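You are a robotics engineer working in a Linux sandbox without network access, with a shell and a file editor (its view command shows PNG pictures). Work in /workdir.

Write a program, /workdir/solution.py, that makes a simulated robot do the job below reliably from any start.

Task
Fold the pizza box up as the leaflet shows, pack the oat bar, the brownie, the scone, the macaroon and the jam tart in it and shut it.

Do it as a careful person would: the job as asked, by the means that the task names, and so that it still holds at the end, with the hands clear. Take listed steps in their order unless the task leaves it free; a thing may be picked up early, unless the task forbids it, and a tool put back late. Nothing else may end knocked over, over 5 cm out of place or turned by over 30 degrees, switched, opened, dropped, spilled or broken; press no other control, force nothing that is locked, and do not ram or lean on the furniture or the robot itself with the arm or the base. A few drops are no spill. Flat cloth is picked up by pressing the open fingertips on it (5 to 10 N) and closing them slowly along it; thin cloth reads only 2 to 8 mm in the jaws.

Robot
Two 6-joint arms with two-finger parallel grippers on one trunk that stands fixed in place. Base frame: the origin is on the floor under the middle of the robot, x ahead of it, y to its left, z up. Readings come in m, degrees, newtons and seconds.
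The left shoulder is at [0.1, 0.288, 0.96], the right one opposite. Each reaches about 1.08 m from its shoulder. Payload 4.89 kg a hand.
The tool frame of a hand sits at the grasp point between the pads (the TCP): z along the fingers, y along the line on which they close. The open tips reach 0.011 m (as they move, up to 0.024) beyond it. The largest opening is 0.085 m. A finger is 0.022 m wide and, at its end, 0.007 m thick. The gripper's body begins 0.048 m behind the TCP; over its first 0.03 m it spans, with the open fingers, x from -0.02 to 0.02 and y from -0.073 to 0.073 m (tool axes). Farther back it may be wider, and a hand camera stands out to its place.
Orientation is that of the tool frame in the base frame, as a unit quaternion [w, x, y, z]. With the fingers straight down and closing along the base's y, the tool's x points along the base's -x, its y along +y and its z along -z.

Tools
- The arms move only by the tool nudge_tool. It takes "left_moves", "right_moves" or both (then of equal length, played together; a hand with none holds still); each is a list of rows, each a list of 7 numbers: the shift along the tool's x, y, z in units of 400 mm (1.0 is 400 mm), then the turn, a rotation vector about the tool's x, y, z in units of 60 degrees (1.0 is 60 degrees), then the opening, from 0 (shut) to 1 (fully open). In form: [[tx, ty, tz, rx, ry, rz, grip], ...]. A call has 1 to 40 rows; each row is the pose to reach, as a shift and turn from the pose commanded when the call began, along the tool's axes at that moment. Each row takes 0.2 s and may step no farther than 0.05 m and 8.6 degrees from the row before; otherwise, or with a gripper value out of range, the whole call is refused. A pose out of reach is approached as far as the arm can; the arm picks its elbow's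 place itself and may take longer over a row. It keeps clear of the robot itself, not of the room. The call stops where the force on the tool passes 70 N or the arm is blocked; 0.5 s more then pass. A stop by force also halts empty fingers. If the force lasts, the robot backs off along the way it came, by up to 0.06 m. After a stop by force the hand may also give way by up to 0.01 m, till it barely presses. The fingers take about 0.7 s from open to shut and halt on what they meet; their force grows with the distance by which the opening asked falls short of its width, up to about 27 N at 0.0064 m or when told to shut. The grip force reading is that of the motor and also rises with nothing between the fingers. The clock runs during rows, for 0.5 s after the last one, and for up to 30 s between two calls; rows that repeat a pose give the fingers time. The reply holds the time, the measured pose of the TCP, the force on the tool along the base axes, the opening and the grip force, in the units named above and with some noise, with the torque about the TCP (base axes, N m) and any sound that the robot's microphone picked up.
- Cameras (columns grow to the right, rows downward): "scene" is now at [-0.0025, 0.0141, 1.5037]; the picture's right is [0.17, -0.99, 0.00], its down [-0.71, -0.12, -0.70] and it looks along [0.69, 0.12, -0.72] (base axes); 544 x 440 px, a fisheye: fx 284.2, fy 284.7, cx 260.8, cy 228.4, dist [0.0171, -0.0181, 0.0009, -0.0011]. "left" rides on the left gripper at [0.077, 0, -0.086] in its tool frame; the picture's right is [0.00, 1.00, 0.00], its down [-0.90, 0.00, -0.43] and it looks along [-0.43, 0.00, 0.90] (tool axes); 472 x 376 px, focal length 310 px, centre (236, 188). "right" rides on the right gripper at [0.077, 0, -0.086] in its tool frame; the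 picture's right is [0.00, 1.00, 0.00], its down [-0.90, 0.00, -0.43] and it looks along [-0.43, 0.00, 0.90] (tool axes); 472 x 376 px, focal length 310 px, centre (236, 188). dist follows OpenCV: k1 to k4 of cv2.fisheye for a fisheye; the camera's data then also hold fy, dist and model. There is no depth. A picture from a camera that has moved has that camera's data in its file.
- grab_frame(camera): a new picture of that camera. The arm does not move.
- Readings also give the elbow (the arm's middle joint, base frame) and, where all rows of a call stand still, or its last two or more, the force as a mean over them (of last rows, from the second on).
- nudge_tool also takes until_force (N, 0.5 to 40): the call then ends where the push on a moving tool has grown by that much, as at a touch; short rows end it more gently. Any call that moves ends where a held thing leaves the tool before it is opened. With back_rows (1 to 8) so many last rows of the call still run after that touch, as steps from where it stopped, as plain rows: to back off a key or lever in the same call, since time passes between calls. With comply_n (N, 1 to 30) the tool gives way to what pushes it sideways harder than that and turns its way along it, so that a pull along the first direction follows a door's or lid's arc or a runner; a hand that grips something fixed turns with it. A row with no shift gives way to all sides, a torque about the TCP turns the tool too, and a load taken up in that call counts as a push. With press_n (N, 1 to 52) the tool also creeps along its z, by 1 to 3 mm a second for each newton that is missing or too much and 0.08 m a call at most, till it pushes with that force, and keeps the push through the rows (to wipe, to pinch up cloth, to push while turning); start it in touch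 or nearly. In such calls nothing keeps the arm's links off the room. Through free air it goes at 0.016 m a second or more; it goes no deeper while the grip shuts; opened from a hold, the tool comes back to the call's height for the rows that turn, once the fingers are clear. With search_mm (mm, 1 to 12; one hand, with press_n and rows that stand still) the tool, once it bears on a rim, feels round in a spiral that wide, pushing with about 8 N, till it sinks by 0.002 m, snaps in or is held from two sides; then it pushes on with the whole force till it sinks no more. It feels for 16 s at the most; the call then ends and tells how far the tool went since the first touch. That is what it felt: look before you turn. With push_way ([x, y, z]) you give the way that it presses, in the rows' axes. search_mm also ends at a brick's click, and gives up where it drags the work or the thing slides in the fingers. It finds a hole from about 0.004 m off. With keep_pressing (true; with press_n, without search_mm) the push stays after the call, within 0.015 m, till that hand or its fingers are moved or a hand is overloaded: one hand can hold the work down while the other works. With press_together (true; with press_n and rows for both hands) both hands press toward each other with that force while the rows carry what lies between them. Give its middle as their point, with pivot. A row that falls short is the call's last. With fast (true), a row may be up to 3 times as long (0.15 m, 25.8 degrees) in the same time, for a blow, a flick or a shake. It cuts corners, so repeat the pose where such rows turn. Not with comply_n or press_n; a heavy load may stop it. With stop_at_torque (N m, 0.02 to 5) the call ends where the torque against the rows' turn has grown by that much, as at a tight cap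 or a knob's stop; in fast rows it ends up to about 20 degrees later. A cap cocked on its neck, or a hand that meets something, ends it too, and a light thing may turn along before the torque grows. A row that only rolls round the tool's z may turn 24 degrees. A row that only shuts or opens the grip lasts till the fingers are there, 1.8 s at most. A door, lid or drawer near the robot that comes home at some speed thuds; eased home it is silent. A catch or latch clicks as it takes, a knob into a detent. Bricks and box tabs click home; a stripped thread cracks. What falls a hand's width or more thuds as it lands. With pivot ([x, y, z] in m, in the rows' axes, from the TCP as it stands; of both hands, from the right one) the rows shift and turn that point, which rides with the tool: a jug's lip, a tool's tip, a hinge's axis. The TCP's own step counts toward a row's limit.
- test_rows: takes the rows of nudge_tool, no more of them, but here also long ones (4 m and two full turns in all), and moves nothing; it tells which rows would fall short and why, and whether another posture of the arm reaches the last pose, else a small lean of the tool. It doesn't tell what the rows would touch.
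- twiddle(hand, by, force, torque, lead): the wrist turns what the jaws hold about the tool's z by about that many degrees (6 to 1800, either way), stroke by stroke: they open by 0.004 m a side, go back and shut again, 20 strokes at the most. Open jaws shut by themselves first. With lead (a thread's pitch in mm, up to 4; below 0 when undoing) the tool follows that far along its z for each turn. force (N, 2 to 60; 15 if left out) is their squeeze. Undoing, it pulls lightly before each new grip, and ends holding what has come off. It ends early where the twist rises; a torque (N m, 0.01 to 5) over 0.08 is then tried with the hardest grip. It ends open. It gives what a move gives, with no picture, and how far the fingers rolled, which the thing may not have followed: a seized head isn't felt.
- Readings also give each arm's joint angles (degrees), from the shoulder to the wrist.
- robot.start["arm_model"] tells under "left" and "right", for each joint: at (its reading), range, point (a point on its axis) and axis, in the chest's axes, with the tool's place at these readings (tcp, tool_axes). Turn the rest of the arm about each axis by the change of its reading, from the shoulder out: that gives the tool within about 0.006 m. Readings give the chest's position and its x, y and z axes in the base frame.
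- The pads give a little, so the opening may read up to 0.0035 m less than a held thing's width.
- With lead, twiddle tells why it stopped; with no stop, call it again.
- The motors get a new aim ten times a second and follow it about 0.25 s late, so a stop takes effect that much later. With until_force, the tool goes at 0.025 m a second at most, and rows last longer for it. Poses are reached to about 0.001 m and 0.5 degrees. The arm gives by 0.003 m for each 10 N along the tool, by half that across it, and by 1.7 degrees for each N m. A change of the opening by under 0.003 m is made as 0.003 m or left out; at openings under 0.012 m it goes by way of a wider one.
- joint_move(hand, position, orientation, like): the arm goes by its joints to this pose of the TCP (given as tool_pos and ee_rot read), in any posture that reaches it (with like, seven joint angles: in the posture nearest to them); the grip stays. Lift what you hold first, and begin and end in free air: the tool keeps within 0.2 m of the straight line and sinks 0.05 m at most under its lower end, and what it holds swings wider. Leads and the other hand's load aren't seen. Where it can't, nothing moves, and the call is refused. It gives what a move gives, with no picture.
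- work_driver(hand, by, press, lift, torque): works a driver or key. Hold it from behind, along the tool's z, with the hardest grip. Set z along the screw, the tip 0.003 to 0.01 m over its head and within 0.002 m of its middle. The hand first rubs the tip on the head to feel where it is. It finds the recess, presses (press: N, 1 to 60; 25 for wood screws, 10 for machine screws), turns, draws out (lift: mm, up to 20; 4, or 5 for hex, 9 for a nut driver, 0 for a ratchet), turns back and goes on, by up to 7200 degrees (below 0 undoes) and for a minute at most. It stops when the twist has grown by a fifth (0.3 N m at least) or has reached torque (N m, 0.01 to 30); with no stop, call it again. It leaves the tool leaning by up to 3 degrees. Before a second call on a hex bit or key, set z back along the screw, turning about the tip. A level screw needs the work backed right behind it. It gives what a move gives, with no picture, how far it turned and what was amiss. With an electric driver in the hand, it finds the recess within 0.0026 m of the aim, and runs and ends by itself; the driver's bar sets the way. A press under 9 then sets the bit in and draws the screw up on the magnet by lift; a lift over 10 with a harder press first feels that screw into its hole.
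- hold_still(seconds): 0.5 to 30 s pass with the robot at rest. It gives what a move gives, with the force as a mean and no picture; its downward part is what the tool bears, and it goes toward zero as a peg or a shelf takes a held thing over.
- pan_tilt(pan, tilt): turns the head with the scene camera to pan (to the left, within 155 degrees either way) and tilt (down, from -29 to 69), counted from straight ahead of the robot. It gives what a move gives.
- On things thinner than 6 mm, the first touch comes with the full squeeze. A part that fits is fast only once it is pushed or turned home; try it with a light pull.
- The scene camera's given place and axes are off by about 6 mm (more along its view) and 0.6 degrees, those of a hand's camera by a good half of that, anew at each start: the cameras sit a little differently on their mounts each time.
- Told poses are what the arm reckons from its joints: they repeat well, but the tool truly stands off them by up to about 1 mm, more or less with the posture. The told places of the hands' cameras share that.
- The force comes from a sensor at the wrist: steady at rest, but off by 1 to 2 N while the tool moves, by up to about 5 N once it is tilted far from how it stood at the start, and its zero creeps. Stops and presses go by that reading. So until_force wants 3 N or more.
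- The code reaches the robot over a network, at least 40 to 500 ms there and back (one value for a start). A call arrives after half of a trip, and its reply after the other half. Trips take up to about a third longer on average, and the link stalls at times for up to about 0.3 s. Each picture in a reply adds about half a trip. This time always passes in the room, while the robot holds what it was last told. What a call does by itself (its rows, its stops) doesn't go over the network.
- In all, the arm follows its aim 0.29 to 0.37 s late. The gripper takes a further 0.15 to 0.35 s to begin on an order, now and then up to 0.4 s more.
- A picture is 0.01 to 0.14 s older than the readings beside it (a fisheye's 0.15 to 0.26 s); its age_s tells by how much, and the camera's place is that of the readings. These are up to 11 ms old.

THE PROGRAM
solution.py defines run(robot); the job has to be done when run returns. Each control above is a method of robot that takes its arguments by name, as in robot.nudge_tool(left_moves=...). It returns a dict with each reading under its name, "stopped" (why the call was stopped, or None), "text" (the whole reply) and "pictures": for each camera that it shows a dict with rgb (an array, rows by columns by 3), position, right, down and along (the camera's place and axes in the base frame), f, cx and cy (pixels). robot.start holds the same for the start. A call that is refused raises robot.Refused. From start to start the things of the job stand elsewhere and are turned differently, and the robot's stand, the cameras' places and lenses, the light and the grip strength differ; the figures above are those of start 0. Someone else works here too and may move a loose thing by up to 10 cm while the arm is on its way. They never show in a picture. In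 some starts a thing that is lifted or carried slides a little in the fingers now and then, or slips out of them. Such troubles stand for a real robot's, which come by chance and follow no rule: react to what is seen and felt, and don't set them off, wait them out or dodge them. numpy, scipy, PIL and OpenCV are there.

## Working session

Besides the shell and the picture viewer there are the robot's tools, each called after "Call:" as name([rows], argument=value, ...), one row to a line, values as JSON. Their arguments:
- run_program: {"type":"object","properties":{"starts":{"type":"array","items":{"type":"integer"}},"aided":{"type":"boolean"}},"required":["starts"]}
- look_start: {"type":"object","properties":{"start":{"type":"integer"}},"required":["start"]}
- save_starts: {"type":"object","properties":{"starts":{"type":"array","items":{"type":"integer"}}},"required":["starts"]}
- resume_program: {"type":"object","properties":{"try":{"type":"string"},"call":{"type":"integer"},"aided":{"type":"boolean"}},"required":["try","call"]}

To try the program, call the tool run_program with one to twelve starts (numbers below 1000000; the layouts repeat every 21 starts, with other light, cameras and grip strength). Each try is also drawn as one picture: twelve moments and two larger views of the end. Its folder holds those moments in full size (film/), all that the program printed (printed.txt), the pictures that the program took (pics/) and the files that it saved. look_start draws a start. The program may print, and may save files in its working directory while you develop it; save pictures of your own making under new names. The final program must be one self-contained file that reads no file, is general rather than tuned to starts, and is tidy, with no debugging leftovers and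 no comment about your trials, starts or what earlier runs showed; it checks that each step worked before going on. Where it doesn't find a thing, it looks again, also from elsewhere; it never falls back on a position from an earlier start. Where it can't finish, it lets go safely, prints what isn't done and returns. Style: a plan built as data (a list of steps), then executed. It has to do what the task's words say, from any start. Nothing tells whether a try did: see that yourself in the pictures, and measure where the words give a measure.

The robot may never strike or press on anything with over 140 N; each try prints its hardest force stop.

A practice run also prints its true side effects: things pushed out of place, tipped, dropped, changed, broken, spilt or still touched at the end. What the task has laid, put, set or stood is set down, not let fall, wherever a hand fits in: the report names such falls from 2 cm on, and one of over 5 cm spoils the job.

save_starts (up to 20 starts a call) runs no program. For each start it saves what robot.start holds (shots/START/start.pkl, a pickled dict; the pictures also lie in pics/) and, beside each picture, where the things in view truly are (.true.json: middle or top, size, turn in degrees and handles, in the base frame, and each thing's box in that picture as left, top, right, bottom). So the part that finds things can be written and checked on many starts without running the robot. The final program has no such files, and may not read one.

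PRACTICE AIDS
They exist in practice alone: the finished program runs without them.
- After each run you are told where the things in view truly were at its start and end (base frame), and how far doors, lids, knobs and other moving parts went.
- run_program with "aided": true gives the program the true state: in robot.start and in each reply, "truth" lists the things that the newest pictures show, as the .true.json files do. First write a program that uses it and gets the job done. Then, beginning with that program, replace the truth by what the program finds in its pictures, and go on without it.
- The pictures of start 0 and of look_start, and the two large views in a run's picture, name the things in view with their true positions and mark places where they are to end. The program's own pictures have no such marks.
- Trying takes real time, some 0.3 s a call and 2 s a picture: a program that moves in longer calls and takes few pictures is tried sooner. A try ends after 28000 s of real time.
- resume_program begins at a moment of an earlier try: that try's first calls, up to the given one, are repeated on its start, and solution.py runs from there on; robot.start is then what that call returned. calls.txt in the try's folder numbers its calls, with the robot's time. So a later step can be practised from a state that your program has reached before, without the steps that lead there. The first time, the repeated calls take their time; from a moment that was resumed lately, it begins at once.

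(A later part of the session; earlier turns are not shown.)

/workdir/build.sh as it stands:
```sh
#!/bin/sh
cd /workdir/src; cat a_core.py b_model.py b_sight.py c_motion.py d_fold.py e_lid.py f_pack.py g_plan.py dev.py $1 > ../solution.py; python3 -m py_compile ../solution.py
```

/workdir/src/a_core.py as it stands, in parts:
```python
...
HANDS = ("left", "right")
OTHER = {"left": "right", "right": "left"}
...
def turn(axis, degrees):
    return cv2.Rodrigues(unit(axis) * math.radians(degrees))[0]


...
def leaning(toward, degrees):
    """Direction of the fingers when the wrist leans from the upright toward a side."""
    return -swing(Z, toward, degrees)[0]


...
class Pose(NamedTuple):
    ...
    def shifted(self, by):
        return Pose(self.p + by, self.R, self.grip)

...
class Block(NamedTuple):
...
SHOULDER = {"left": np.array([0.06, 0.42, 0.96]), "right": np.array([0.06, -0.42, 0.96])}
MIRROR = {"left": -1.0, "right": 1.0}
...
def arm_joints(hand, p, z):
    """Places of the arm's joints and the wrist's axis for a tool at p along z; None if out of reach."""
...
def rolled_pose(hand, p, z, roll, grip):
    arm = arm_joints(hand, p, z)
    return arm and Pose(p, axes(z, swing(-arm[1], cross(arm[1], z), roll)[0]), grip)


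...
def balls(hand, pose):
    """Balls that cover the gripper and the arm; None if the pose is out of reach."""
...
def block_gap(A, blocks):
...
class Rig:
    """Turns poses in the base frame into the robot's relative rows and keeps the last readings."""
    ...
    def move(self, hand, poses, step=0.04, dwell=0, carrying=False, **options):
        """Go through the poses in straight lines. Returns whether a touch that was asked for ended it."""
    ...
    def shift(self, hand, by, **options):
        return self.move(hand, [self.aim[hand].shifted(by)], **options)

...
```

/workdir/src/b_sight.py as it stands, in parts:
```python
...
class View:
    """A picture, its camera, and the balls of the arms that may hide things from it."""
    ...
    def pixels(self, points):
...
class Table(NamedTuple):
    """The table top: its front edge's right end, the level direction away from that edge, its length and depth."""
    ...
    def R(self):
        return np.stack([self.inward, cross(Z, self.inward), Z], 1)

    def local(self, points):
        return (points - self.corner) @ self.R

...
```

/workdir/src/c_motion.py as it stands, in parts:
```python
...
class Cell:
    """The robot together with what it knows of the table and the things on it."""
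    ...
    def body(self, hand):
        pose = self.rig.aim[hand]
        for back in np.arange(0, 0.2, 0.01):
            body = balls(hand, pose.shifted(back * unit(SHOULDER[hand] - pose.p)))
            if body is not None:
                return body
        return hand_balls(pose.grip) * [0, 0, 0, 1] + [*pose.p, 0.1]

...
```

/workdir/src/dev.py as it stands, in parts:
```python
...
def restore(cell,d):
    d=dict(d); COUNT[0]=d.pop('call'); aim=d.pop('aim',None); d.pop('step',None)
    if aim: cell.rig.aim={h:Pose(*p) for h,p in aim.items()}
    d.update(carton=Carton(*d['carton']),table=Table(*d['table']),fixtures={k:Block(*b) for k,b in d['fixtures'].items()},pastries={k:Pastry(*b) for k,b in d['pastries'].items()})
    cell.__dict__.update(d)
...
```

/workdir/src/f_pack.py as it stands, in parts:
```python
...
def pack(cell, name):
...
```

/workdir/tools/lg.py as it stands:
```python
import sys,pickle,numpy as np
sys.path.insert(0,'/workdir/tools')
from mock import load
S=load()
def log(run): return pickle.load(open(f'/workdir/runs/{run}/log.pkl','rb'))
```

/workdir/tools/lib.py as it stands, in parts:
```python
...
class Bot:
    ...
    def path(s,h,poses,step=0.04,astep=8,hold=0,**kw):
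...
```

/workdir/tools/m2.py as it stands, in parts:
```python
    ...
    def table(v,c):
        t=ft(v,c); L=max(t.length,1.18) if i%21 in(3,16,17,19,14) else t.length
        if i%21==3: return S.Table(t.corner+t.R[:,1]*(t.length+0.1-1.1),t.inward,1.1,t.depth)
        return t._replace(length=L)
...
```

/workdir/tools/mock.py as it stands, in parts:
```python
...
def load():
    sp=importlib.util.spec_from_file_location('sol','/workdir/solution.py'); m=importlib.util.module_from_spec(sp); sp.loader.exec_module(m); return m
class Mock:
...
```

```bash
cd /workdir; python3 - <<'E'
import sys; sys.path.insert(0,'tools')
from lg import *
from PIL import Image
for run,i in (('034_start10',27),('034_start0',27),('034_start20',40)):
    L=log(run); e=L[i]; print(run,e['step'],e['carton'][:2],e['table'][0], S.Table(*e['table']).local(e['carton'][0]))
    for k in ('pizza box right lid wing','pizza box lid','pizza box back wall'): print(e['truth'].get(k))
L=log('034_start10')
Image.fromarray(np.hstack([L[26]['picture']['rgb'],L[27]['picture']['rgb'],L[28]['picture']['rgb']])).save('view/a.png')
E
ls runs/034_start10/film
```

```text
034_start10 fold the back wall up (array([0.632458  , 0.12743051, 0.73968592]), np.float64(-0.18988608691778086)) [ 0.57731251 -0.54107717  0.73968592] [5.67529965e-02 6.68373129e-01 3.47486595e-10]
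None
None
None
034_start0 fold the back wall up (array([0.6838785 , 0.1311485 , 0.73986365]), np.float64(0.13183650342646014)) [ 0.62840797 -0.53904515  0.73986365] [ 5.79375835e-02  6.69984886e-01 -5.97669692e-10]
None
None
None
034_start20 fold the back wall up (array([ 0.61047543, -0.28255318,  0.74016346]), np.float64(-44.38636114973342)) [ 0.05630113 -0.76278597  0.74016346] [5.68198729e-02 7.31097935e-01 2.05581108e-11]
None
None
None
00_0s.png
01_36s.png
02_63s.png
03_106s.png
04_152s.png
05_195s.png
06_284s.png
07_364s.png
08_519s.png
09_737s.png
10_800s.png
11_908s.png
```

View /workdir/view/a.png

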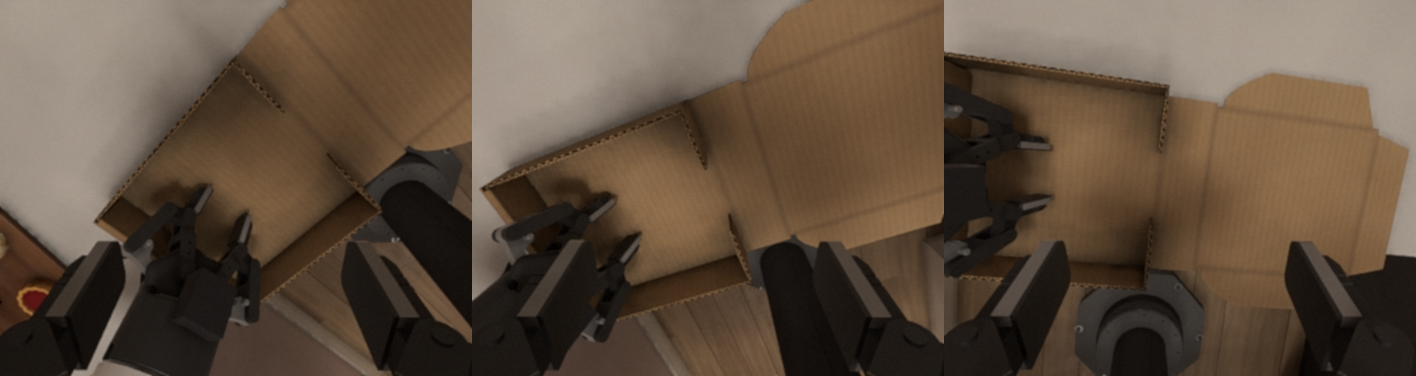

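```bash
cd /workdir; cat > src/exp.py <<'E'
_take=Rig.take
def take(self,reply):
    _take(self,reply)
    L=[l for l in reply['text'].splitlines() if not l.split(':')[0].startswith(('left_','right_','chest','head','t'))]
    if len(L)>1 or 'short' in reply['text']: print('TEXT',L)
Rig.take=take
ATTEMPTS=1
E
python3 tools/resume.py 034_start10 'fold the back wall' 'fold the back wall' src/exp.py
```

```text
try 034_start10 call 209
```

Call:
resume_program(try="034_start10", call=209, aided=true)

```text
start 10: the program ran to its end; ended at 662 s after 13 calls; force stops 0; side effects: bake box is still touched; picture: runs/038_start10/film.png
truly, at the start (base frame, m): pizza box middle [0.763, 0.003, 0.741], turned -180.0 degrees; oat bar middle [0.866, 0.435, 0.76], turned -18.0 degrees; pizza box inside top [0.763, 0.001, 0.743], turned -180.0 degrees; brownie middle [0.769, 0.458, 0.762], turned -98.0 degrees; scone middle [0.883, 0.345, 0.763], turned -84.0 degrees; macaroon middle [0.797, 0.363, 0.763], turned 166.0 degrees; jam tart middle [0.712, 0.386, 0.76], turned 166.0 degrees; pizza box right back ear middle [0.648, -0.119, 0.741], turned to 0.0 degrees (shut 90.0, open 0.0); pizza box right side middle [0.647, 0.002, 0.741], turned to 0.0 degrees (shut 90.0, open 0.0); pizza box right lid wing middle [0.658, -0.24, 0.741], turned to 0.0 degrees (shut 90.0, open 0.0); pizza box back wall middle [0.764, -0.119, 0.741], turned to -0.0 degrees (shut 90.0, open 0.0); pizza box right front ear middle [0.646, 0.124, 0.741], turned to -0.0 degrees (shut 90.0, open 0.0); pizza box lid middle [0.765, -0.236, 0.741], turned to 0.0 degrees (shut 90.0, open 0.0); pizza box front wall middle [0.763, 0.124, 0.741], turned to -0.0 degrees (shut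 90.0, open 0.0); serving board middle [0.807, 0.406, 0.745], turned -104.0 degrees
truly, at the end (base frame, m): pizza box middle [0.634, 0.129, 0.741], turned -180.0 degrees; oat bar middle [0.866, 0.435, 0.76], turned -18.0 degrees; pizza box inside top [0.634, 0.127, 0.743], turned -180.0 degrees; brownie middle [0.769, 0.458, 0.762], turned -98.0 degrees; scone middle [0.883, 0.345, 0.763], turned -84.0 degrees; macaroon middle [0.797, 0.363, 0.763], turned 166.0 degrees; jam tart middle [0.712, 0.386, 0.76], turned 166.0 degrees; pizza box inner wall middle [0.634, 0.219, 0.767], turned to 92.6 degrees (shut 90.0, open 0.0); pizza box front wall middle [0.634, 0.226, 0.767], turned to 89.4 degrees (shut 90.0, open 0.0); pizza box wall top middle [0.634, 0.222, 0.792], turned to 86.6 degrees (shut 90.0, open 0.0); pizza box left front ear middle [0.696, 0.222, 0.767], turned to 89.6 degrees (shut 90.0, open 0.0); pizza box right front ear middle [0.571, 0.222, 0.767], turned to 89.6 degrees (shut 90.0, open 0.0); pizza box left side middle [0.725, 0.129, 0.767], turned to 89.2 degrees (shut 90.0, open 0.0); pizza box right side middle [0.542, 0.129, 0.767], turned to 89.2 degrees (shut 90.0, open 0.0); pizza box left back ear middle [0.697, 0.036, 0.767], turned to 90.8 degrees (shut 90.0, open 0.0); pizza box right back ear middle [0.57, 0.036, 0.767], turned to 90.6 degrees (shut 90.0, open 0.0)
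truly, parts that move: pizza box right back ear turns from 90 (shut) to 0 (open) degrees: 0 at the start, -0.8 to 152.7 on the way, 90.6 at the end; pizza box right side turns from 90 (shut) to 0 (open) degrees: 0 at the start, 0 to 138 on the way, 89.2 at the end; pizza box right lid wing turns from 90 (shut) to 0 (open) degrees: 0 at the start, 0 to 0 on the way, 0 at the end; pizza box back wall turns from 90 (shut) to 0 (open) degrees: -0 at the start, -0 to 0.3 on the way, 0.3 at the end; pizza box right front ear turns from 90 (shut) to 0 (open) degrees: -0 at the start, -7.1 to 148.1 on the way, 89.6 at the end; pizza box lid turns from 90 (shut) to 0 (open) degrees: 0 at the start, -0.1 to 0 on the way, -0.1 at the end; pizza box front wall turns from 90 (shut) to 0 (open) degrees: -0 at the start, -0.2 to 92.6 on the way, 89.4 at the end; pizza box wall top turns from 90 (shut) to 0 (open) degrees: -0 at the start, -0.2 to 89.8 on the way, 86.6 at the end
T625 c209 fold the back wall up
TEXT ["right hand out of reach, approached as far as the arm can: row 4 (row 4: the arm would meet the robot's body; short by 0.007 m and 0.0 degrees)", "right joints allow a turn about the tool's z of: [320.0, -20.0]"]
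    raised right [-0.9 -2.1  0.2]
```

```bash
cd /workdir; cut -c1-330 runs/038_start10/trace.txt
```

```text
== fold the back wall up
210 630.9 left travel<hold<together<raise_lid n22  p[0.6322, 0.1558, 0.8521] F[-0.3, 0.7, -0.2] w0.0432 g0.0 oF[0.0, 0.0, -0.0]  
211 635.1 left hold<together<raise_lid n17 {'until_force': 8} p[0.6321, 0.1559, 0.7714] F[0.1, 1.5, -0.1] w0.0432 g0.1 oF[0.0, -0.0, -0.0]  
212 637.4 left press<hold<together<raise_lid n8 {'press_n': 40, 'keep_pressing': True} p[0.6335, 0.1556, 0.7658] F[-6.1, 1.1, 40.7] w0.0476 g10.8 oF[0.0, 0.0, -1.0]  
213 642.4 right travel<look<together<raise_lid n16  p[0.6804, 0.078, 0.9503] F[-0.7, 0.2, -0.2] w0.0853 g0.0 oF[-5.0, 1.0, 40.0]  
214  grab_frame _view<look<together<raise_lid
     true {'fw': 89, 'wt': 87, 'iw': 92, 'ns': 89, 'nfe': 90, 'nbe': 91, 'fs': 89, 'ffe': 90, 'fbe': 91}
     look 0 right ok moved [-1.1  1. ] err [-1. -1.] -0.1 
215 645.7 right travel<together<raise_lid n11  p[0.4536, -0.0482, 0.8213] F[-0.8, -1.3, 0.4] w0.0 g14.1 oF[-5.0, 1.0, 40.0]  
216 648.1 right raise_lid n10  p[0.4531, -0.0491, 0.7752] F[-0.7, -1.4, 1.0] w0.0 g14.8 oF[-5.0, 1.0, 40.0]  ["right hand out of reach, approached as far as the arm can: row 4 (row 4: the arm would meet the robot's body; short by 0.007 m and 0.0 degrees)"]
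217 652.9 right raise_lid n20  p[0.4596, 0.0233, 0.874] F[-0.9, -2.1, 0.2] w0.0 g14.2 oF[-5.0, 1.0, 40.0]  
218 654.5 hold_still wait<raise_lid
219 657.9 right raise_lid n13  p[0.4036, -0.0378, 0.8355] F[-0.4, -1.7, 0.6] w0.0 g14.5 oF[-4.0, 1.0, 40.0]  
220 659.1 right rise<raise_lid n2  p[0.4037, -0.0376, 0.8877] F[-0.2, -1.5, 0.4] w0.0 g14.3 oF[-4.0, 2.0, 40.0]  
221 661.8 right travel<look<raise_lid n9  p[0.6927, 0.024, 0.9508] F[-1.0, 0.3, -0.9] w0.0853 g0.1 oF[-6.0, -0.0, 41.0]  
222  grab_frame _view<look<raise_lid
     look 1 right ok moved [0.2 1.5] err [-1.2  0.5] 0.2 {'bw': 22}
```

```bash
cd /workdir; cat > src/exp.py <<'E'
def run(robot):
    import pickle
    rig=Rig(robot); out=[]
    for h in HANDS: rig.shift(h,(1.24-rig.aim[h].p[2])*Z)
    for h in HANDS:
        o=OTHER[h]; pk=rolled_pose(o,SHOULDER[o]+np.array([0.3,-MIRROR[o]*0.2,0.28]),-Z,0,1.0); rig.move(o,[pk])
        s=-MIRROR[h]
        for lean,veer in ((60,0),(60,30*s),(60,-30*s),(35,0),(0,0)):
            for z in (0.75,0.87,1.0):
                for y in (-0.15,0.0,0.15,0.3):
                    if h=='left' and z!=0.75: continue
                    zt=leaning(turn(Z,veer)@-X,lean); P=[rolled_pose(h,np.array([x,y*s,z]),zt,0,0.0) for x in np.arange(0.62,0.15,-0.0125)]
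                    P=list(itertools.takewhile(lambda p:p is not None,P))
                    if not P: continue
                    o0=rig.aim[h]
                    rows=[[*(o0.R.T@(p-o0.p)/0.4).tolist(),*(Rotation.from_matrix(o0.R.T@R).as_rotvec(degrees=True)/60).tolist(),0.0] for p,R,g in P]
                    try: r=robot.test_rows(**{h+'_moves':rows}); t=r['text']
                    except robot.Refused as e: t='REFUSED '+str(e)
                    out.append((h,lean,veer,z,y*s,[tuple(p) for p in P],t))
        rig.move(o,[rolled_pose(o,SHOULDER[o]+np.array([0.38,0,0.28]),-Z,0,1.0)])
    pickle.dump(out,open('body.pkl','wb'))
    for e in out[:2]: print(e[-1][:900])
E
./build.sh exp.py
```

```text
(no output)
```

Call:
run_program(starts=[10], aided=true)

```text
start 10: the program crashed; ended at 8 s after 3 calls; force stops 0; side effects: none; picture: runs/039_start10/film.png
truly, at the start (base frame, m): pizza box middle [0.763, 0.003, 0.741], turned -180.0 degrees; oat bar middle [0.866, 0.435, 0.76], turned -18.0 degrees; pizza box inside top [0.763, 0.001, 0.743], turned -180.0 degrees; brownie middle [0.769, 0.458, 0.762], turned -98.0 degrees; scone middle [0.883, 0.345, 0.763], turned -84.0 degrees; macaroon middle [0.797, 0.363, 0.763], turned 166.0 degrees; jam tart middle [0.712, 0.386, 0.76], turned 166.0 degrees; pizza box right back ear middle [0.648, -0.119, 0.741], turned to 0.0 degrees (shut 90.0, open 0.0); pizza box right side middle [0.647, 0.002, 0.741], turned to 0.0 degrees (shut 90.0, open 0.0); pizza box right lid wing middle [0.658, -0.24, 0.741], turned to 0.0 degrees (shut 90.0, open 0.0); pizza box back wall middle [0.764, -0.119, 0.741], turned to -0.0 degrees (shut 90.0, open 0.0); pizza box right front ear middle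 [0.646, 0.124, 0.741], turned to -0.0 degrees (shut 90.0, open 0.0); pizza box lid middle [0.765, -0.236, 0.741], turned to 0.0 degrees (shut 90.0, open 0.0); pizza box front wall middle [0.763, 0.124, 0.741], turned to -0.0 degrees (shut 90.0, open 0.0); serving board middle [0.807, 0.406, 0.745], turned -104.0 degrees
truly, at the end (base frame, m): pizza box middle [0.763, 0.003, 0.741], turned -180.0 degrees; oat bar middle [0.866, 0.435, 0.76], turned -18.0 degrees; pizza box inside top [0.763, 0.001, 0.743], turned -180.0 degrees; brownie middle [0.769, 0.458, 0.762], turned -98.0 degrees; scone middle [0.883, 0.345, 0.763], turned -84.0 degrees; macaroon middle [0.797, 0.363, 0.763], turned 166.0 degrees; jam tart middle [0.712, 0.386, 0.76], turned 166.0 degrees
truly, parts that move: pizza box right back ear turns from 90 (shut) to 0 (open) degrees: 0 at the start, 0 to 0 on the way, 0 at the end; pizza box right side turns from 90 (shut) to 0 (open) degrees: 0 at the start, 0 to 0 on the way, 0 at the end; pizza box right lid wing turns from 90 (shut) to 0 (open) degrees: 0 at the start, 0 to 0 on the way, 0 at the end; pizza box back wall turns from 90 (shut) to 0 (open) degrees: -0 at the start, -0 to -0 on the way, -0 at the end; pizza box right front ear turns from 90 (shut) to 0 (open) degrees: -0 at the start, -0 to -0 on the way, -0 at the end; pizza box lid turns from 90 (shut) to 0 (open) degrees: 0 at the start, 0 to 0 on the way, 0 at the end; pizza box front wall turns from 90 (shut) to 0 (open) degrees: -0 at the start, -0 to -0 on the way, -0 at the end
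Traceback (most recent call last):
  File "solution.py", line 1886, in run
    o=OTHER[h]; pk=rolled_pose(o,SHOULDER[o]+np.array([0.3,-MIRROR[o]*0.2,0.28]),-Z,0,1.0); rig.move(o,[pk])
                                                                                            ~~~~~~~~^^^^^^^^
  File "solution.py", line 271, in move
    raise Failed(f"the {hand} hand was stopped: {why}")
<run_path>.Failed: the right hand was stopped: stopped in row 15 (right hand): the arm was blocked (forearm on something outside); the commanded pose is now the measured one
```

```bash
cd /workdir; sed -i '/pk=rolled_pose/d; /rig.move(o,\[rolled_pose/d' src/exp.py; ./build.sh exp.py
```

```text
(no output)
```

Call:
run_program(starts=[10], aided=true)

```text
start 10: the program ran to its end; ended at 17 s after 82 calls; force stops 0; side effects: none; picture: runs/040_start10/film.png
truly, at the start (base frame, m): pizza box middle [0.763, 0.003, 0.741], turned -180.0 degrees; oat bar middle [0.866, 0.435, 0.76], turned -18.0 degrees; pizza box inside top [0.763, 0.001, 0.743], turned -180.0 degrees; brownie middle [0.769, 0.458, 0.762], turned -98.0 degrees; scone middle [0.883, 0.345, 0.763], turned -84.0 degrees; macaroon middle [0.797, 0.363, 0.763], turned 166.0 degrees; jam tart middle [0.712, 0.386, 0.76], turned 166.0 degrees; pizza box right back ear middle [0.648, -0.119, 0.741], turned to 0.0 degrees (shut 90.0, open 0.0); pizza box right side middle [0.647, 0.002, 0.741], turned to 0.0 degrees (shut 90.0, open 0.0); pizza box right lid wing middle [0.658, -0.24, 0.741], turned to 0.0 degrees (shut 90.0, open 0.0); pizza box back wall middle [0.764, -0.119, 0.741], turned to -0.0 degrees (shut 90.0, open 0.0); pizza box right front ear middle [0.646, 0.124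, 0.741], turned to -0.0 degrees (shut 90.0, open 0.0); pizza box lid middle [0.765, -0.236, 0.741], turned to 0.0 degrees (shut 90.0, open 0.0); pizza box front wall middle [0.763, 0.124, 0.741], turned to -0.0 degrees (shut 90.0, open 0.0); serving board middle [0.807, 0.406, 0.745], turned -104.0 degrees
truly, at the end (base frame, m): pizza box middle [0.763, 0.003, 0.741], turned -180.0 degrees; oat bar middle [0.866, 0.435, 0.76], turned -18.0 degrees; pizza box inside top [0.763, 0.001, 0.743], turned -180.0 degrees; brownie middle [0.769, 0.458, 0.762], turned -98.0 degrees; scone middle [0.883, 0.345, 0.763], turned -84.0 degrees; macaroon middle [0.797, 0.363, 0.763], turned 166.0 degrees; jam tart middle [0.712, 0.386, 0.76], turned 166.0 degrees
truly, parts that move: pizza box right back ear turns from 90 (shut) to 0 (open) degrees: 0 at the start, 0 to 0 on the way, 0 at the end; pizza box right side turns from 90 (shut) to 0 (open) degrees: 0 at the start, 0 to 0 on the way, 0 at the end; pizza box right lid wing turns from 90 (shut) to 0 (open) degrees: 0 at the start, 0 to 0 on the way, 0 at the end; pizza box back wall turns from 90 (shut) to 0 (open) degrees: -0 at the start, -0 to -0 on the way, -0 at the end; pizza box right front ear turns from 90 (shut) to 0 (open) degrees: -0 at the start, -0 to -0 on the way, -0 at the end; pizza box lid turns from 90 (shut) to 0 (open) degrees: 0 at the start, 0 to 0 on the way, 0 at the end; pizza box front wall turns from 90 (shut) to 0 (open) degrees: -0 at the start, -0 to -0 on the way, -0 at the end
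left hand would fall short: row 14, 15, 16, 17, 18, 19, 20, 21, 22, 23, 24, 25, 26, 27, 28, 29, 30, 31, 32, 33, 34, 35, 36, 37, 38 (row 14: the arm would meet the robot's body; short by 0.004 m and 0.0 degrees; no clear posture reaches the last pose from here)
left hand would fall short: row 14, 15, 16, 17, 18, 19, 20, 21, 22, 23, 24, 25, 26, 27, 28, 29, 30, 31, 32, 33, 34, 35, 36, 37, 38 (row 14: the arm would meet the robot's body; short by 0.012 m and 1.0 degrees; no clear posture reaches the last pose from here)
```

```bash
cd /workdir; python3 - <<'E'
import sys,re; sys.path.insert(0,'tools')
from lg import *
D=pickle.load(open('runs/040_start10/body.pkl','rb'))
np.set_printoptions(precision=3,suppress=True)
for h,lean,veer,z,y,P,t in D:
    m=re.search(r'\(row (\d+): (.*?); short by ([\d.]+)',t)
    if not m: print(h[0],lean,veer,z,y,'--',len(P),t[:40]); continue
    k=int(m[1])-1; p=S.Pose(*P[k]); p=p.shifted(np.array([float(m[3]),0,0])); J=S.arm_joints(h,p.p,p.R[:,2])
    if J is None: print(h[0],lean,veer,z,y,'none',m[2]); continue
    print(h[0],lean,veer,z,y,'x%.3f'%p.p[0],m[2][-12:],'fore',J[0][3],'wrist',J[0][4])
E
```

```text
l 60 0 0.75 -0.15 x0.462 robot's body fore [ 0.321 -0.02   0.804] wrist [ 0.213 -0.087  0.804]
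l 60 0 0.75 0.0 x0.470 robot's body fore [0.31  0.134 0.795] wrist [0.216 0.048 0.795]
l 60 0 0.75 0.15 x0.475 robot's body fore [0.28  0.288 0.788] wrist [0.217 0.177 0.788]
l 60 0 0.75 0.3 x0.509 he shoulder) fore [0.242 0.424 0.784] wrist [0.249 0.297 0.784]
l 60 30.0 0.75 -0.15 x0.303 he other arm fore [ 0.217 -0.13   0.908] wrist [ 0.095 -0.166  0.908]
l 60 30.0 0.75 0.0 x0.305 robot's body fore [0.206 0.032 0.896] wrist [ 0.088 -0.015  0.896]
l 60 30.0 0.75 0.15 x0.467 robot's body fore [0.303 0.198 0.822] wrist [0.219 0.103 0.822]
l 60 30.0 0.75 0.3 x0.467 robot's body fore [0.266 0.337 0.797] wrist [0.222 0.218 0.797]
l 60 -30.0 0.75 -0.15 x0.425 robot's body fore [0.313 0.074 0.786] wrist [ 0.211 -0.003  0.786]
l 60 -30.0 0.75 0.0 x0.437 robot's body fore [0.291 0.236 0.785] wrist [0.215 0.135 0.785]
l 60 -30.0 0.75 0.15 x0.454 robot's body fore [0.238 0.388 0.786] wrist [0.22  0.262 0.786]
l 60 -30.0 0.75 0.3 x0.527 robot's body fore [0.228 0.49  0.8  ] wrist [0.281 0.375 0.8  ]
l 35 0 0.75 -0.15 x0.271 robot's body fore [ 0.216 -0.014  0.924] wrist [ 0.097 -0.059  0.924]
l 35 0 0.75 0.0 x0.275 robot's body fore [0.202 0.144 0.916] wrist [0.091 0.083 0.916]
l 35 0 0.75 0.15 -- 25 every row is in reach
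l 35 0 0.75 0.3 -- 13 every row is in reach
l 0 0 0.75 -0.15 x0.234 robot's body fore [0.294 0.    0.992] wrist [ 0.184 -0.063  0.992]
l 0 0 0.75 0.0 x0.229 robot's body fore [0.264 0.158 0.992] wrist [0.166 0.078 0.992]
l 0 0 0.75 0.15 -- 33 every row is in reach
l 0 0 0.75 0.3 -- 22 every row is in reach
r 60 0 0.75 0.15 x0.463 robot's body fore [0.322 0.02  0.804] wrist [0.214 0.087 0.804]
r 60 0 0.75 -0.0 x0.471 robot's body fore [ 0.311 -0.134  0.795] wrist [ 0.217 -0.048  0.795]
r 60 0 0.75 -0.15 x0.475 robot's body fore [ 0.28  -0.288  0.788] wrist [ 0.217 -0.177  0.788]
r 60 0 0.75 -0.3 x0.509 he shoulder) fore [ 0.242 -0.424  0.784] wrist [ 0.249 -0.297  0.784]
r 60 0 0.87 0.15 x0.204 robot's body fore [0.109 0.037 0.971] wrist [-0.017  0.053  0.971]
r 60 0 0.87 -0.0 x0.217 robot's body fore [ 0.113 -0.118  0.959] wrist [-0.012 -0.093  0.959]
r 60 0 0.87 -0.15 -- 23 every row is in reach
r 60 0 0.87 -0.3 -- 10 every row is in reach
r 60 0 1.0 0.15 x0.204 robot's body fore [0.109 0.037 1.101] wrist [-0.017  0.053  1.101]
r 60 0 1.0 -0.0 x0.217 robot's body fore [ 0.113 -0.118  1.089] wrist [-0.012 -0.093  1.089]
r 60 0 1.0 -0.15 -- 28 every row is in reach
r 60 0 1.0 -0.3 -- 10 every row is in reach
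r 60 -30.0 0.75 0.15 x0.385 he other arm fore [0.282 0.115 0.891] wrist [0.165 0.165 0.891]
r 60 -30.0 0.75 -0.0 x0.305 robot's body fore [ 0.206 -0.032  0.896] wrist [0.088 0.015 0.896]
r 60 -30.0 0.75 -0.15 x0.467 robot's body fore [ 0.303 -0.198  0.822] wrist [ 0.219 -0.103  0.822]
r 60 -30.0 0.75 -0.3 x0.467 robot's body fore [ 0.266 -0.337  0.797] wrist [ 0.222 -0.218  0.797]
r 60 -30.0 0.87 0.15 x0.407 he other arm fore [0.299 0.112 1.006] wrist [0.184 0.165 1.006]
r 60 -30.0 0.87 -0.0 x0.177 robot's body fore [0.11  0.005 1.046] wrist [-0.016  0.022  1.046]
r 60 -30.0 0.87 -0.15 x0.175 robot's body fore [ 0.102 -0.154  1.041] wrist [-0.022 -0.13   1.041]
r 60 -30.0 0.87 -0.3 -- 17 every row is in reach
r 60 -30.0 1.0 0.15 x0.350 he other arm fore [0.254 0.12  1.149] wrist [0.135 0.165 1.149]
r 60 -30.0 1.0 -0.0 x0.177 robot's body fore [0.11  0.005 1.176] wrist [-0.016  0.022  1.176]
r 60 -30.0 1.0 -0.15 x0.176 robot's body fore [ 0.103 -0.154  1.171] wrist [-0.022 -0.13   1.171]
r 60 -30.0 1.0 -0.3 -- 19 every row is in reach
r 60 30.0 0.75 0.15 x0.426 robot's body fore [ 0.314 -0.074  0.786] wrist [0.212 0.003 0.786]
r 60 30.0 0.75 -0.0 x0.437 robot's body fore [ 0.291 -0.236  0.785] wrist [ 0.215 -0.135  0.785]
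r 60 30.0 0.75 -0.15 x0.454 robot's body fore [ 0.238 -0.388  0.786] wrist [ 0.22  -0.262  0.786]
r 60 30.0 0.75 -0.3 x0.527 robot's body fore [ 0.228 -0.49   0.8  ] wrist [ 0.281 -0.375  0.8  ]
r 60 30.0 0.87 0.15 x0.180 robot's body fore [ 0.113 -0.042  0.917] wrist [-0.012 -0.022  0.917]
r 60 30.0 0.87 -0.0 -- 38 every row is in reach
r 60 30.0 0.87 -0.15 -- 14 every row is in reach
r 60 30.0 0.87 -0.3 -- 8 every row is in reach
r 60 30.0 1.0 0.15 x0.180 robot's body fore [ 0.113 -0.042  1.047] wrist [-0.012 -0.022  1.047]
r 60 30.0 1.0 -0.0 -- 38 every row is in reach
r 60 30.0 1.0 -0.15 -- 15 every row is in reach
r 60 30.0 1.0 -0.3 -- 9 every row is in reach
r 35 0 0.75 0.15 x0.271 robot's body fore [0.216 0.014 0.924] wrist [0.097 0.059 0.924]
r 35 0 0.75 -0.0 x0.275 robot's body fore [ 0.202 -0.144  0.916] wrist [ 0.091 -0.083  0.916]
r 35 0 0.75 -0.15 -- 25 every row is in reach
r 35 0 0.75 -0.3 -- 13 every row is in reach
r 35 0 0.87 0.15 x0.180 he other arm fore [0.145 0.027 1.054] wrist [0.021 0.053 1.054]
r 35 0 0.87 -0.0 -- 38 every row is in reach
r 35 0 0.87 -0.15 -- 25 every row is in reach
r 35 0 0.87 -0.3 -- 13 every row is in reach
r 35 0 1.0 0.15 -- 38 every row is in reach
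r 35 0 1.0 -0.0 -- 38 every row is in reach
r 35 0 1.0 -0.15 -- 38 every row is in reach
r 35 0 1.0 -0.3 -- 19 every row is in reach
r 0 0 0.75 0.15 x0.235 robot's body fore [ 0.295 -0.     0.992] wrist [0.185 0.063 0.992]
r 0 0 0.75 -0.0 x0.229 robot's body fore [ 0.264 -0.158  0.992] wrist [ 0.166 -0.078  0.992]
r 0 0 0.75 -0.15 -- 33 every row is in reach
r 0 0 0.75 -0.3 -- 22 every row is in reach
r 0 0 0.87 0.15 -- 38 every row is in reach
r 0 0 0.87 -0.0 -- 38 every row is in reach
r 0 0 0.87 -0.15 -- 38 every row is in reach
r 0 0 0.87 -0.3 -- 28 every row is in reach
r 0 0 1.0 0.15 -- 38 every row is in reach
r 0 0 1.0 -0.0 -- 38 every row is in reach
r 0 0 1.0 -0.15 -- 38 every row is in reach
r 0 0 1.0 -0.3 -- 31 every row is in reach
```

```bash
cd /workdir; python3 - <<'E'
import sys,re; sys.path.insert(0,'tools')
from lg import *
D=pickle.load(open('runs/040_start10/body.pkl','rb'))
B=[];OK=[]
for h,lean,veer,z,y,P,t in D:
    m=re.search(r'\(row (\d+): (.*?); short by ([\d.]+)',t)
    if not m: OK.append(S.balls(h,S.Pose(*P[-1]))); continue
    if 'body' not in m[2] or z>0.8: continue
    p=S.Pose(*P[int(m[1])-1]).shifted(np.array([float(m[3]),0,0])); B.append(S.balls(h,p))
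def blk(x,z): return [S.Block(np.array([x-0.3,0,z-0.5]),np.eye(3),np.array([0.3,0.55,0.5]))]
for x in (0.15,0.16,0.165):
  for z in (0.78,0.8,0.82):
    print(x,z,[round(S.block_gap(b,blk(x,z))*1000) for b in B[:16]],min(round(S.block_gap(b,blk(x,z))*1000) for b in OK))
E
```

```text
0.15 0.78 [13, 14, 15, 21, 22, 17, 12, 14, 17, 35, 28, 24, 35, 34, 14, 15] 34
0.15 0.8 [12, 14, 15, 5, 15, 17, 12, 14, 17, 33, 25, 20, 24, 24, 13, 15] 16
0.15 0.82 [12, 14, 15, -13, 13, 17, 12, 14, 17, 33, 19, 20, 22, 14, 13, 15] -4
0.16 0.78 [4, 4, 5, 15, 13, 7, 2, 4, 7, 26, 18, 14, 26, 25, 5, 5] 25
0.16 0.8 [2, 4, 5, 0, 5, 7, 2, 4, 7, 23, 15, 10, 15, 15, 3, 5] 15
0.16 0.82 [2, 4, 5, -18, 3, 7, 2, 4, 7, 23, 10, 10, 12, 6, 3, 5] -5
0.165 0.78 [-1, -1, 0, 12, 9, 2, -3, -1, 2, 21, 13, 10, 21, 20, 0, 0] 20
0.165 0.8 [-3, -1, 0, -4, 0, 2, -3, -1, 2, 18, 10, 5, 11, 11, -2, 0] 14
0.165 0.82 [-3, -1, 0, -18, -2, 2, -3, -1, 2, 18, 5, 5, 7, 2, -2, 0] -5
```

```bash
cd /workdir; grep -n "" runs/034_start0/calls.txt | sed -n '432,450p' | cut -d: -f2; python3 - <<'E'
import sys; sys.path.insert(0,'tools')
from lg import *
np.set_printoptions(precision=3,suppress=True)
L=log('034_start0')
for i in range(50,59):
    e=L[i]; p=S.Pose(*e['aim']['left']); J=S.arm_joints('left',p.p,p.R[:,2]); print(i,e['camera'],e['step'],p.p,p.R[:,2],None if J is None else J[0][1:].tolist().__repr__()[:0], J[0][[1,3,4]].round(3).tolist())
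print({k:(b[0],b[2]) for k,b in e['fixtures'].items()})
E
ls runs/034_start0/film
```

```text
432 1131.6 s grab_frame
433 1134.9 s nudge_tool
434 1136.2 s nudge_tool
435 1138.0 s nudge_tool
436 1140.2 s nudge_tool
437 1140.5 s grab_frame
438 1146.6 s nudge_tool
439 1146.7 s grab_frame
440 1148.5 s nudge_tool
441 1152.4 s nudge_tool
442 1154.3 s nudge_tool
443 1155.4 s pan_tilt
444 1156.6 s hold_still
445 1156.7 s grab_frame
446 1160.5 s nudge_tool
447 1160.6 s grab_frame
448 1161.7 s nudge_tool
449 1161.8 s grab_frame
450 1165.2 s nudge_tool
50 left pack the oat bar [0.671 0.121 0.952] [-0. -0. -1.]  [[0.219, 0.235, 1.334], [0.607, 0.269, 1.194], [0.574, 0.146, 1.194]]
51 left pack the oat bar [0.892 0.436 0.952] [ 0.201 -0.233 -0.951]  [[0.382, 0.364, 1.265], [0.714, 0.59, 1.168], [0.747, 0.467, 1.168]]
52 left pack the oat bar [0.968 0.452 0.856] [ 0.166 -0.13  -0.978]  [[0.458, 0.37, 1.157], [0.802, 0.585, 1.08], [0.831, 0.461, 1.08]]
53 left pack the oat bar [0.732 0.073 0.829] [ 0.208  0.    -0.978]  [[0.286, 0.2, 1.276], [0.629, 0.224, 1.046], [0.589, 0.104, 1.046]]
54 left pack the oat bar [0.671 0.121 0.952] [-0.  0. -1.]  [[0.219, 0.235, 1.334], [0.607, 0.269, 1.194], [0.574, 0.147, 1.194]]
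55 left pack the brownie [0.891 0.437 0.953] [ 0.205 -0.23  -0.951]  [[0.381, 0.364, 1.266], [0.713, 0.59, 1.169], [0.746, 0.467, 1.169]]
56 scene pack the brownie [0.44 0.42 1.24] [-0. -0. -1.]  [[-0.003, 0.249, 1.368], [0.302, 0.504, 1.482], [0.346, 0.385, 1.482]]
57 left pack the brownie [0.689 0.133 0.956] [ 0.088 -0.296 -0.951]  [[0.22, 0.26, 1.345], [0.586, 0.344, 1.173], [0.57, 0.218, 1.173]]
58 left pack the brownie [0.689 0.133 0.956] [ 0.088 -0.296 -0.951]  [[0.22, 0.26, 1.345], [0.586, 0.344, 1.173], [0.569, 0.218, 1.173]]
{'left wall': (array([0.373, 0.908, 0.99 ]), array([1.25 , 0.233, 0.95 ])), 'right wall': (array([ 0.379, -0.835,  0.99 ]), array([1.25 , 0.205, 0.95 ])), 'right post': (array([ 1.104, -0.787,  0.99 ]), array([0.525, 0.25 , 0.95 ])), 'back wall': (array([1.361, 0.054, 0.99 ]), array([0.265, 1.09 , 0.95 ])), 'leaflet': (array([1.009, 0.042, 0.9  ]), array([0.087, 0.24 , 0.16 ])), 'board': (array([0.905, 0.439, 0.7  ]), array([0.087, 0.129, 0.02 ]))}
00_0s.png
01_33s.png
02_93s.png
03_143s.png
04_219s.png
05_356s.png
06_510s.png
07_755s.png
08_826s.png
09_969s.png
10_1157s.png
11_1201s.png
```

View /workdir/runs/034_start0/film.png

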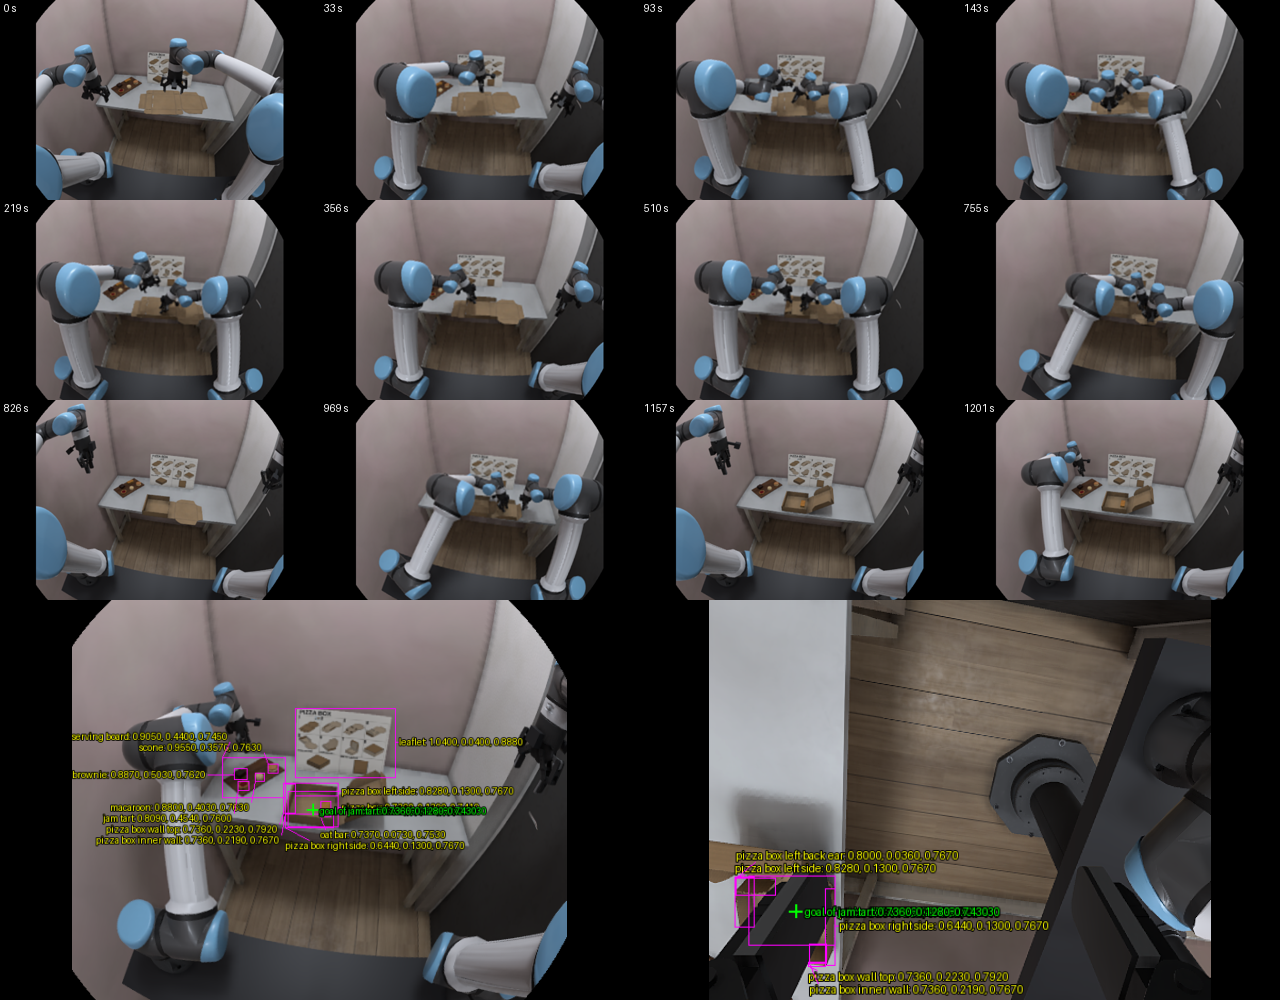

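```bash
cd /workdir; ./build.sh; python3 - <<'E'
import sys; sys.path.insert(0,'tools')
from lg import *
from mock import Mock
np.set_printoptions(precision=3,suppress=True)
L=log('034_start0'); e=L[55]
r=Mock(0,{h:[np.array(p[0]),np.array(p[1]),p[2]] for h,p in e['aim'].items()}); cell=S.Cell(r)
S.restore(cell,dict(call=0,carton=e['carton'],table=e['table'],fixtures=e['fixtures'],pastries=e['pastries'])); cell.fresh=True
S.look_at_pastries=lambda *a:None
mv=S.Rig.move
def move(s,h,poses,**k):
    for i,p in enumerate(poses): J=S.arm_joints(h,p.p,p.R[:,2]); print(h,i+1,p.p,J[0][3],cell.table.local(J[0][3])[1]-cell.table.length)
    raise SystemExit
S.Rig.move=move
S.pack(cell,'brownie')
E
python3 - <<'E'
import sys; sys.path.insert(0,'/workdir/tools')
import pickle
s=pickle.load(open('/workdir/shots/0/start.pkl','rb')); print({k:(v if k!='pictures' else '') for k,v in s.items() if k=='arm_model'}['arm_model']['left'])
E
```

```text
left 1 [0.891 0.445 0.942] [0.718 0.591 1.162] -0.05022116062581938
left 2 [0.89  0.452 0.931] [0.722 0.592 1.155] -0.04904531320441308
left 3 [0.89  0.459 0.92 ] [0.727 0.593 1.148] -0.047935442360665936
left 4 [0.889 0.467 0.909] [0.732 0.594 1.14 ] -0.04687461346515276
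left 5 [0.889 0.474 0.898] [0.737 0.596 1.132] -0.045844974771463765
left 6 [0.888 0.481 0.887] [0.742 0.597 1.123] -0.044828075254431665
left 7 [0.888 0.488 0.876] [0.747 0.598 1.115] -0.04380520613530581
left 8 [0.887 0.496 0.865] [0.752 0.599 1.106] -0.04275775116653513
left 9 [0.887 0.503 0.854] [0.758 0.6   1.096] -0.041667530327921254
{'at': [-16.65, -22.79, 0.0, 121.16, 98.36, 89.97, -16.62], 'range': [[-170.0, 170.0], [-95.0, 112.0], [0.0, 0.0], [2.0, 164.0], [-66.0, 273.0], [-170.0, 170.0], [-175.0, 175.0]], 'point': [[0.06, 0.42, 0.0], [0.0996, 0.2878, 0.0], [0.0996, 0.2878, 0.0], [-0.0957, 0.3661, 0.3918], [0.2759, 0.4773, 0.3347], [0.3123, 0.3556, 0.3347], [0.408, 0.3842, 0.2347]], 'axis': [[0.0, 0.0, -1.0], [-0.2866, 0.9581, 0.0], [0.0, 0.0, 0.0], [-0.2866, 0.9581, 0.0], [0.2866, -0.9581, 0.0], [0.9581, 0.2866, -0.0003], [0.0001, 0.0005, 1.0]], 'slides': [False, False, False, False, False, False, False], 'tcp': [0.408, 0.3841, 0.0927], 'tool_axes': [[-1.0, -0.0005, 0.0001], [-0.0005, 1.0, -0.0005], [-0.0001, -0.0005, -1.0]]}
```

```bash
cd /workdir; python3 - <<'E'
import sys; sys.path.insert(0,'tools')
from lg import *
import cv2
ims=[]
for run,i in (('034_start0',56),('034_start20',41)):
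    L=log(run); e=L[i]; v=S.View('scene',e['picture'],e['arms'],L[-1]['mount'] if L[-1]['camera']=='scene' else e['mount']); T=S.Table(*e['table'])
    im=cv2.resize(np.clip(e['picture']['rgb']*1.5,0,255).astype(np.uint8),None,fx=3,fy=3,interpolation=cv2.INTER_CUBIC)
    def dots(P,c):
        for u in v.pixels(T.corner+np.array(P)@T.R.T): cv2.circle(im,tuple(np.round(u*3+1).astype(int)),1,c,-1)
    for d,c in((0,(255,0,0)),(0.05,(0,255,0))):
        dots([(x,T.length+d,-0.74) for x in np.arange(-0.5,0.5,0.03)],c)
        dots([(T.depth,T.length+d,z) for z in np.arange(0,0.7,0.02)],c)
    dots([(x,T.length,0) for x in np.arange(0,T.depth,0.02)],(0,0,255))
    dots([(T.depth,y,0) for y in np.arange(0,T.length,0.03)],(0,0,255))
    ims.append(im[:1100,:700])
cv2.imwrite('view/a.png',np.hstack(ims)[...,::-1])
E
```

```text
(no output)
```

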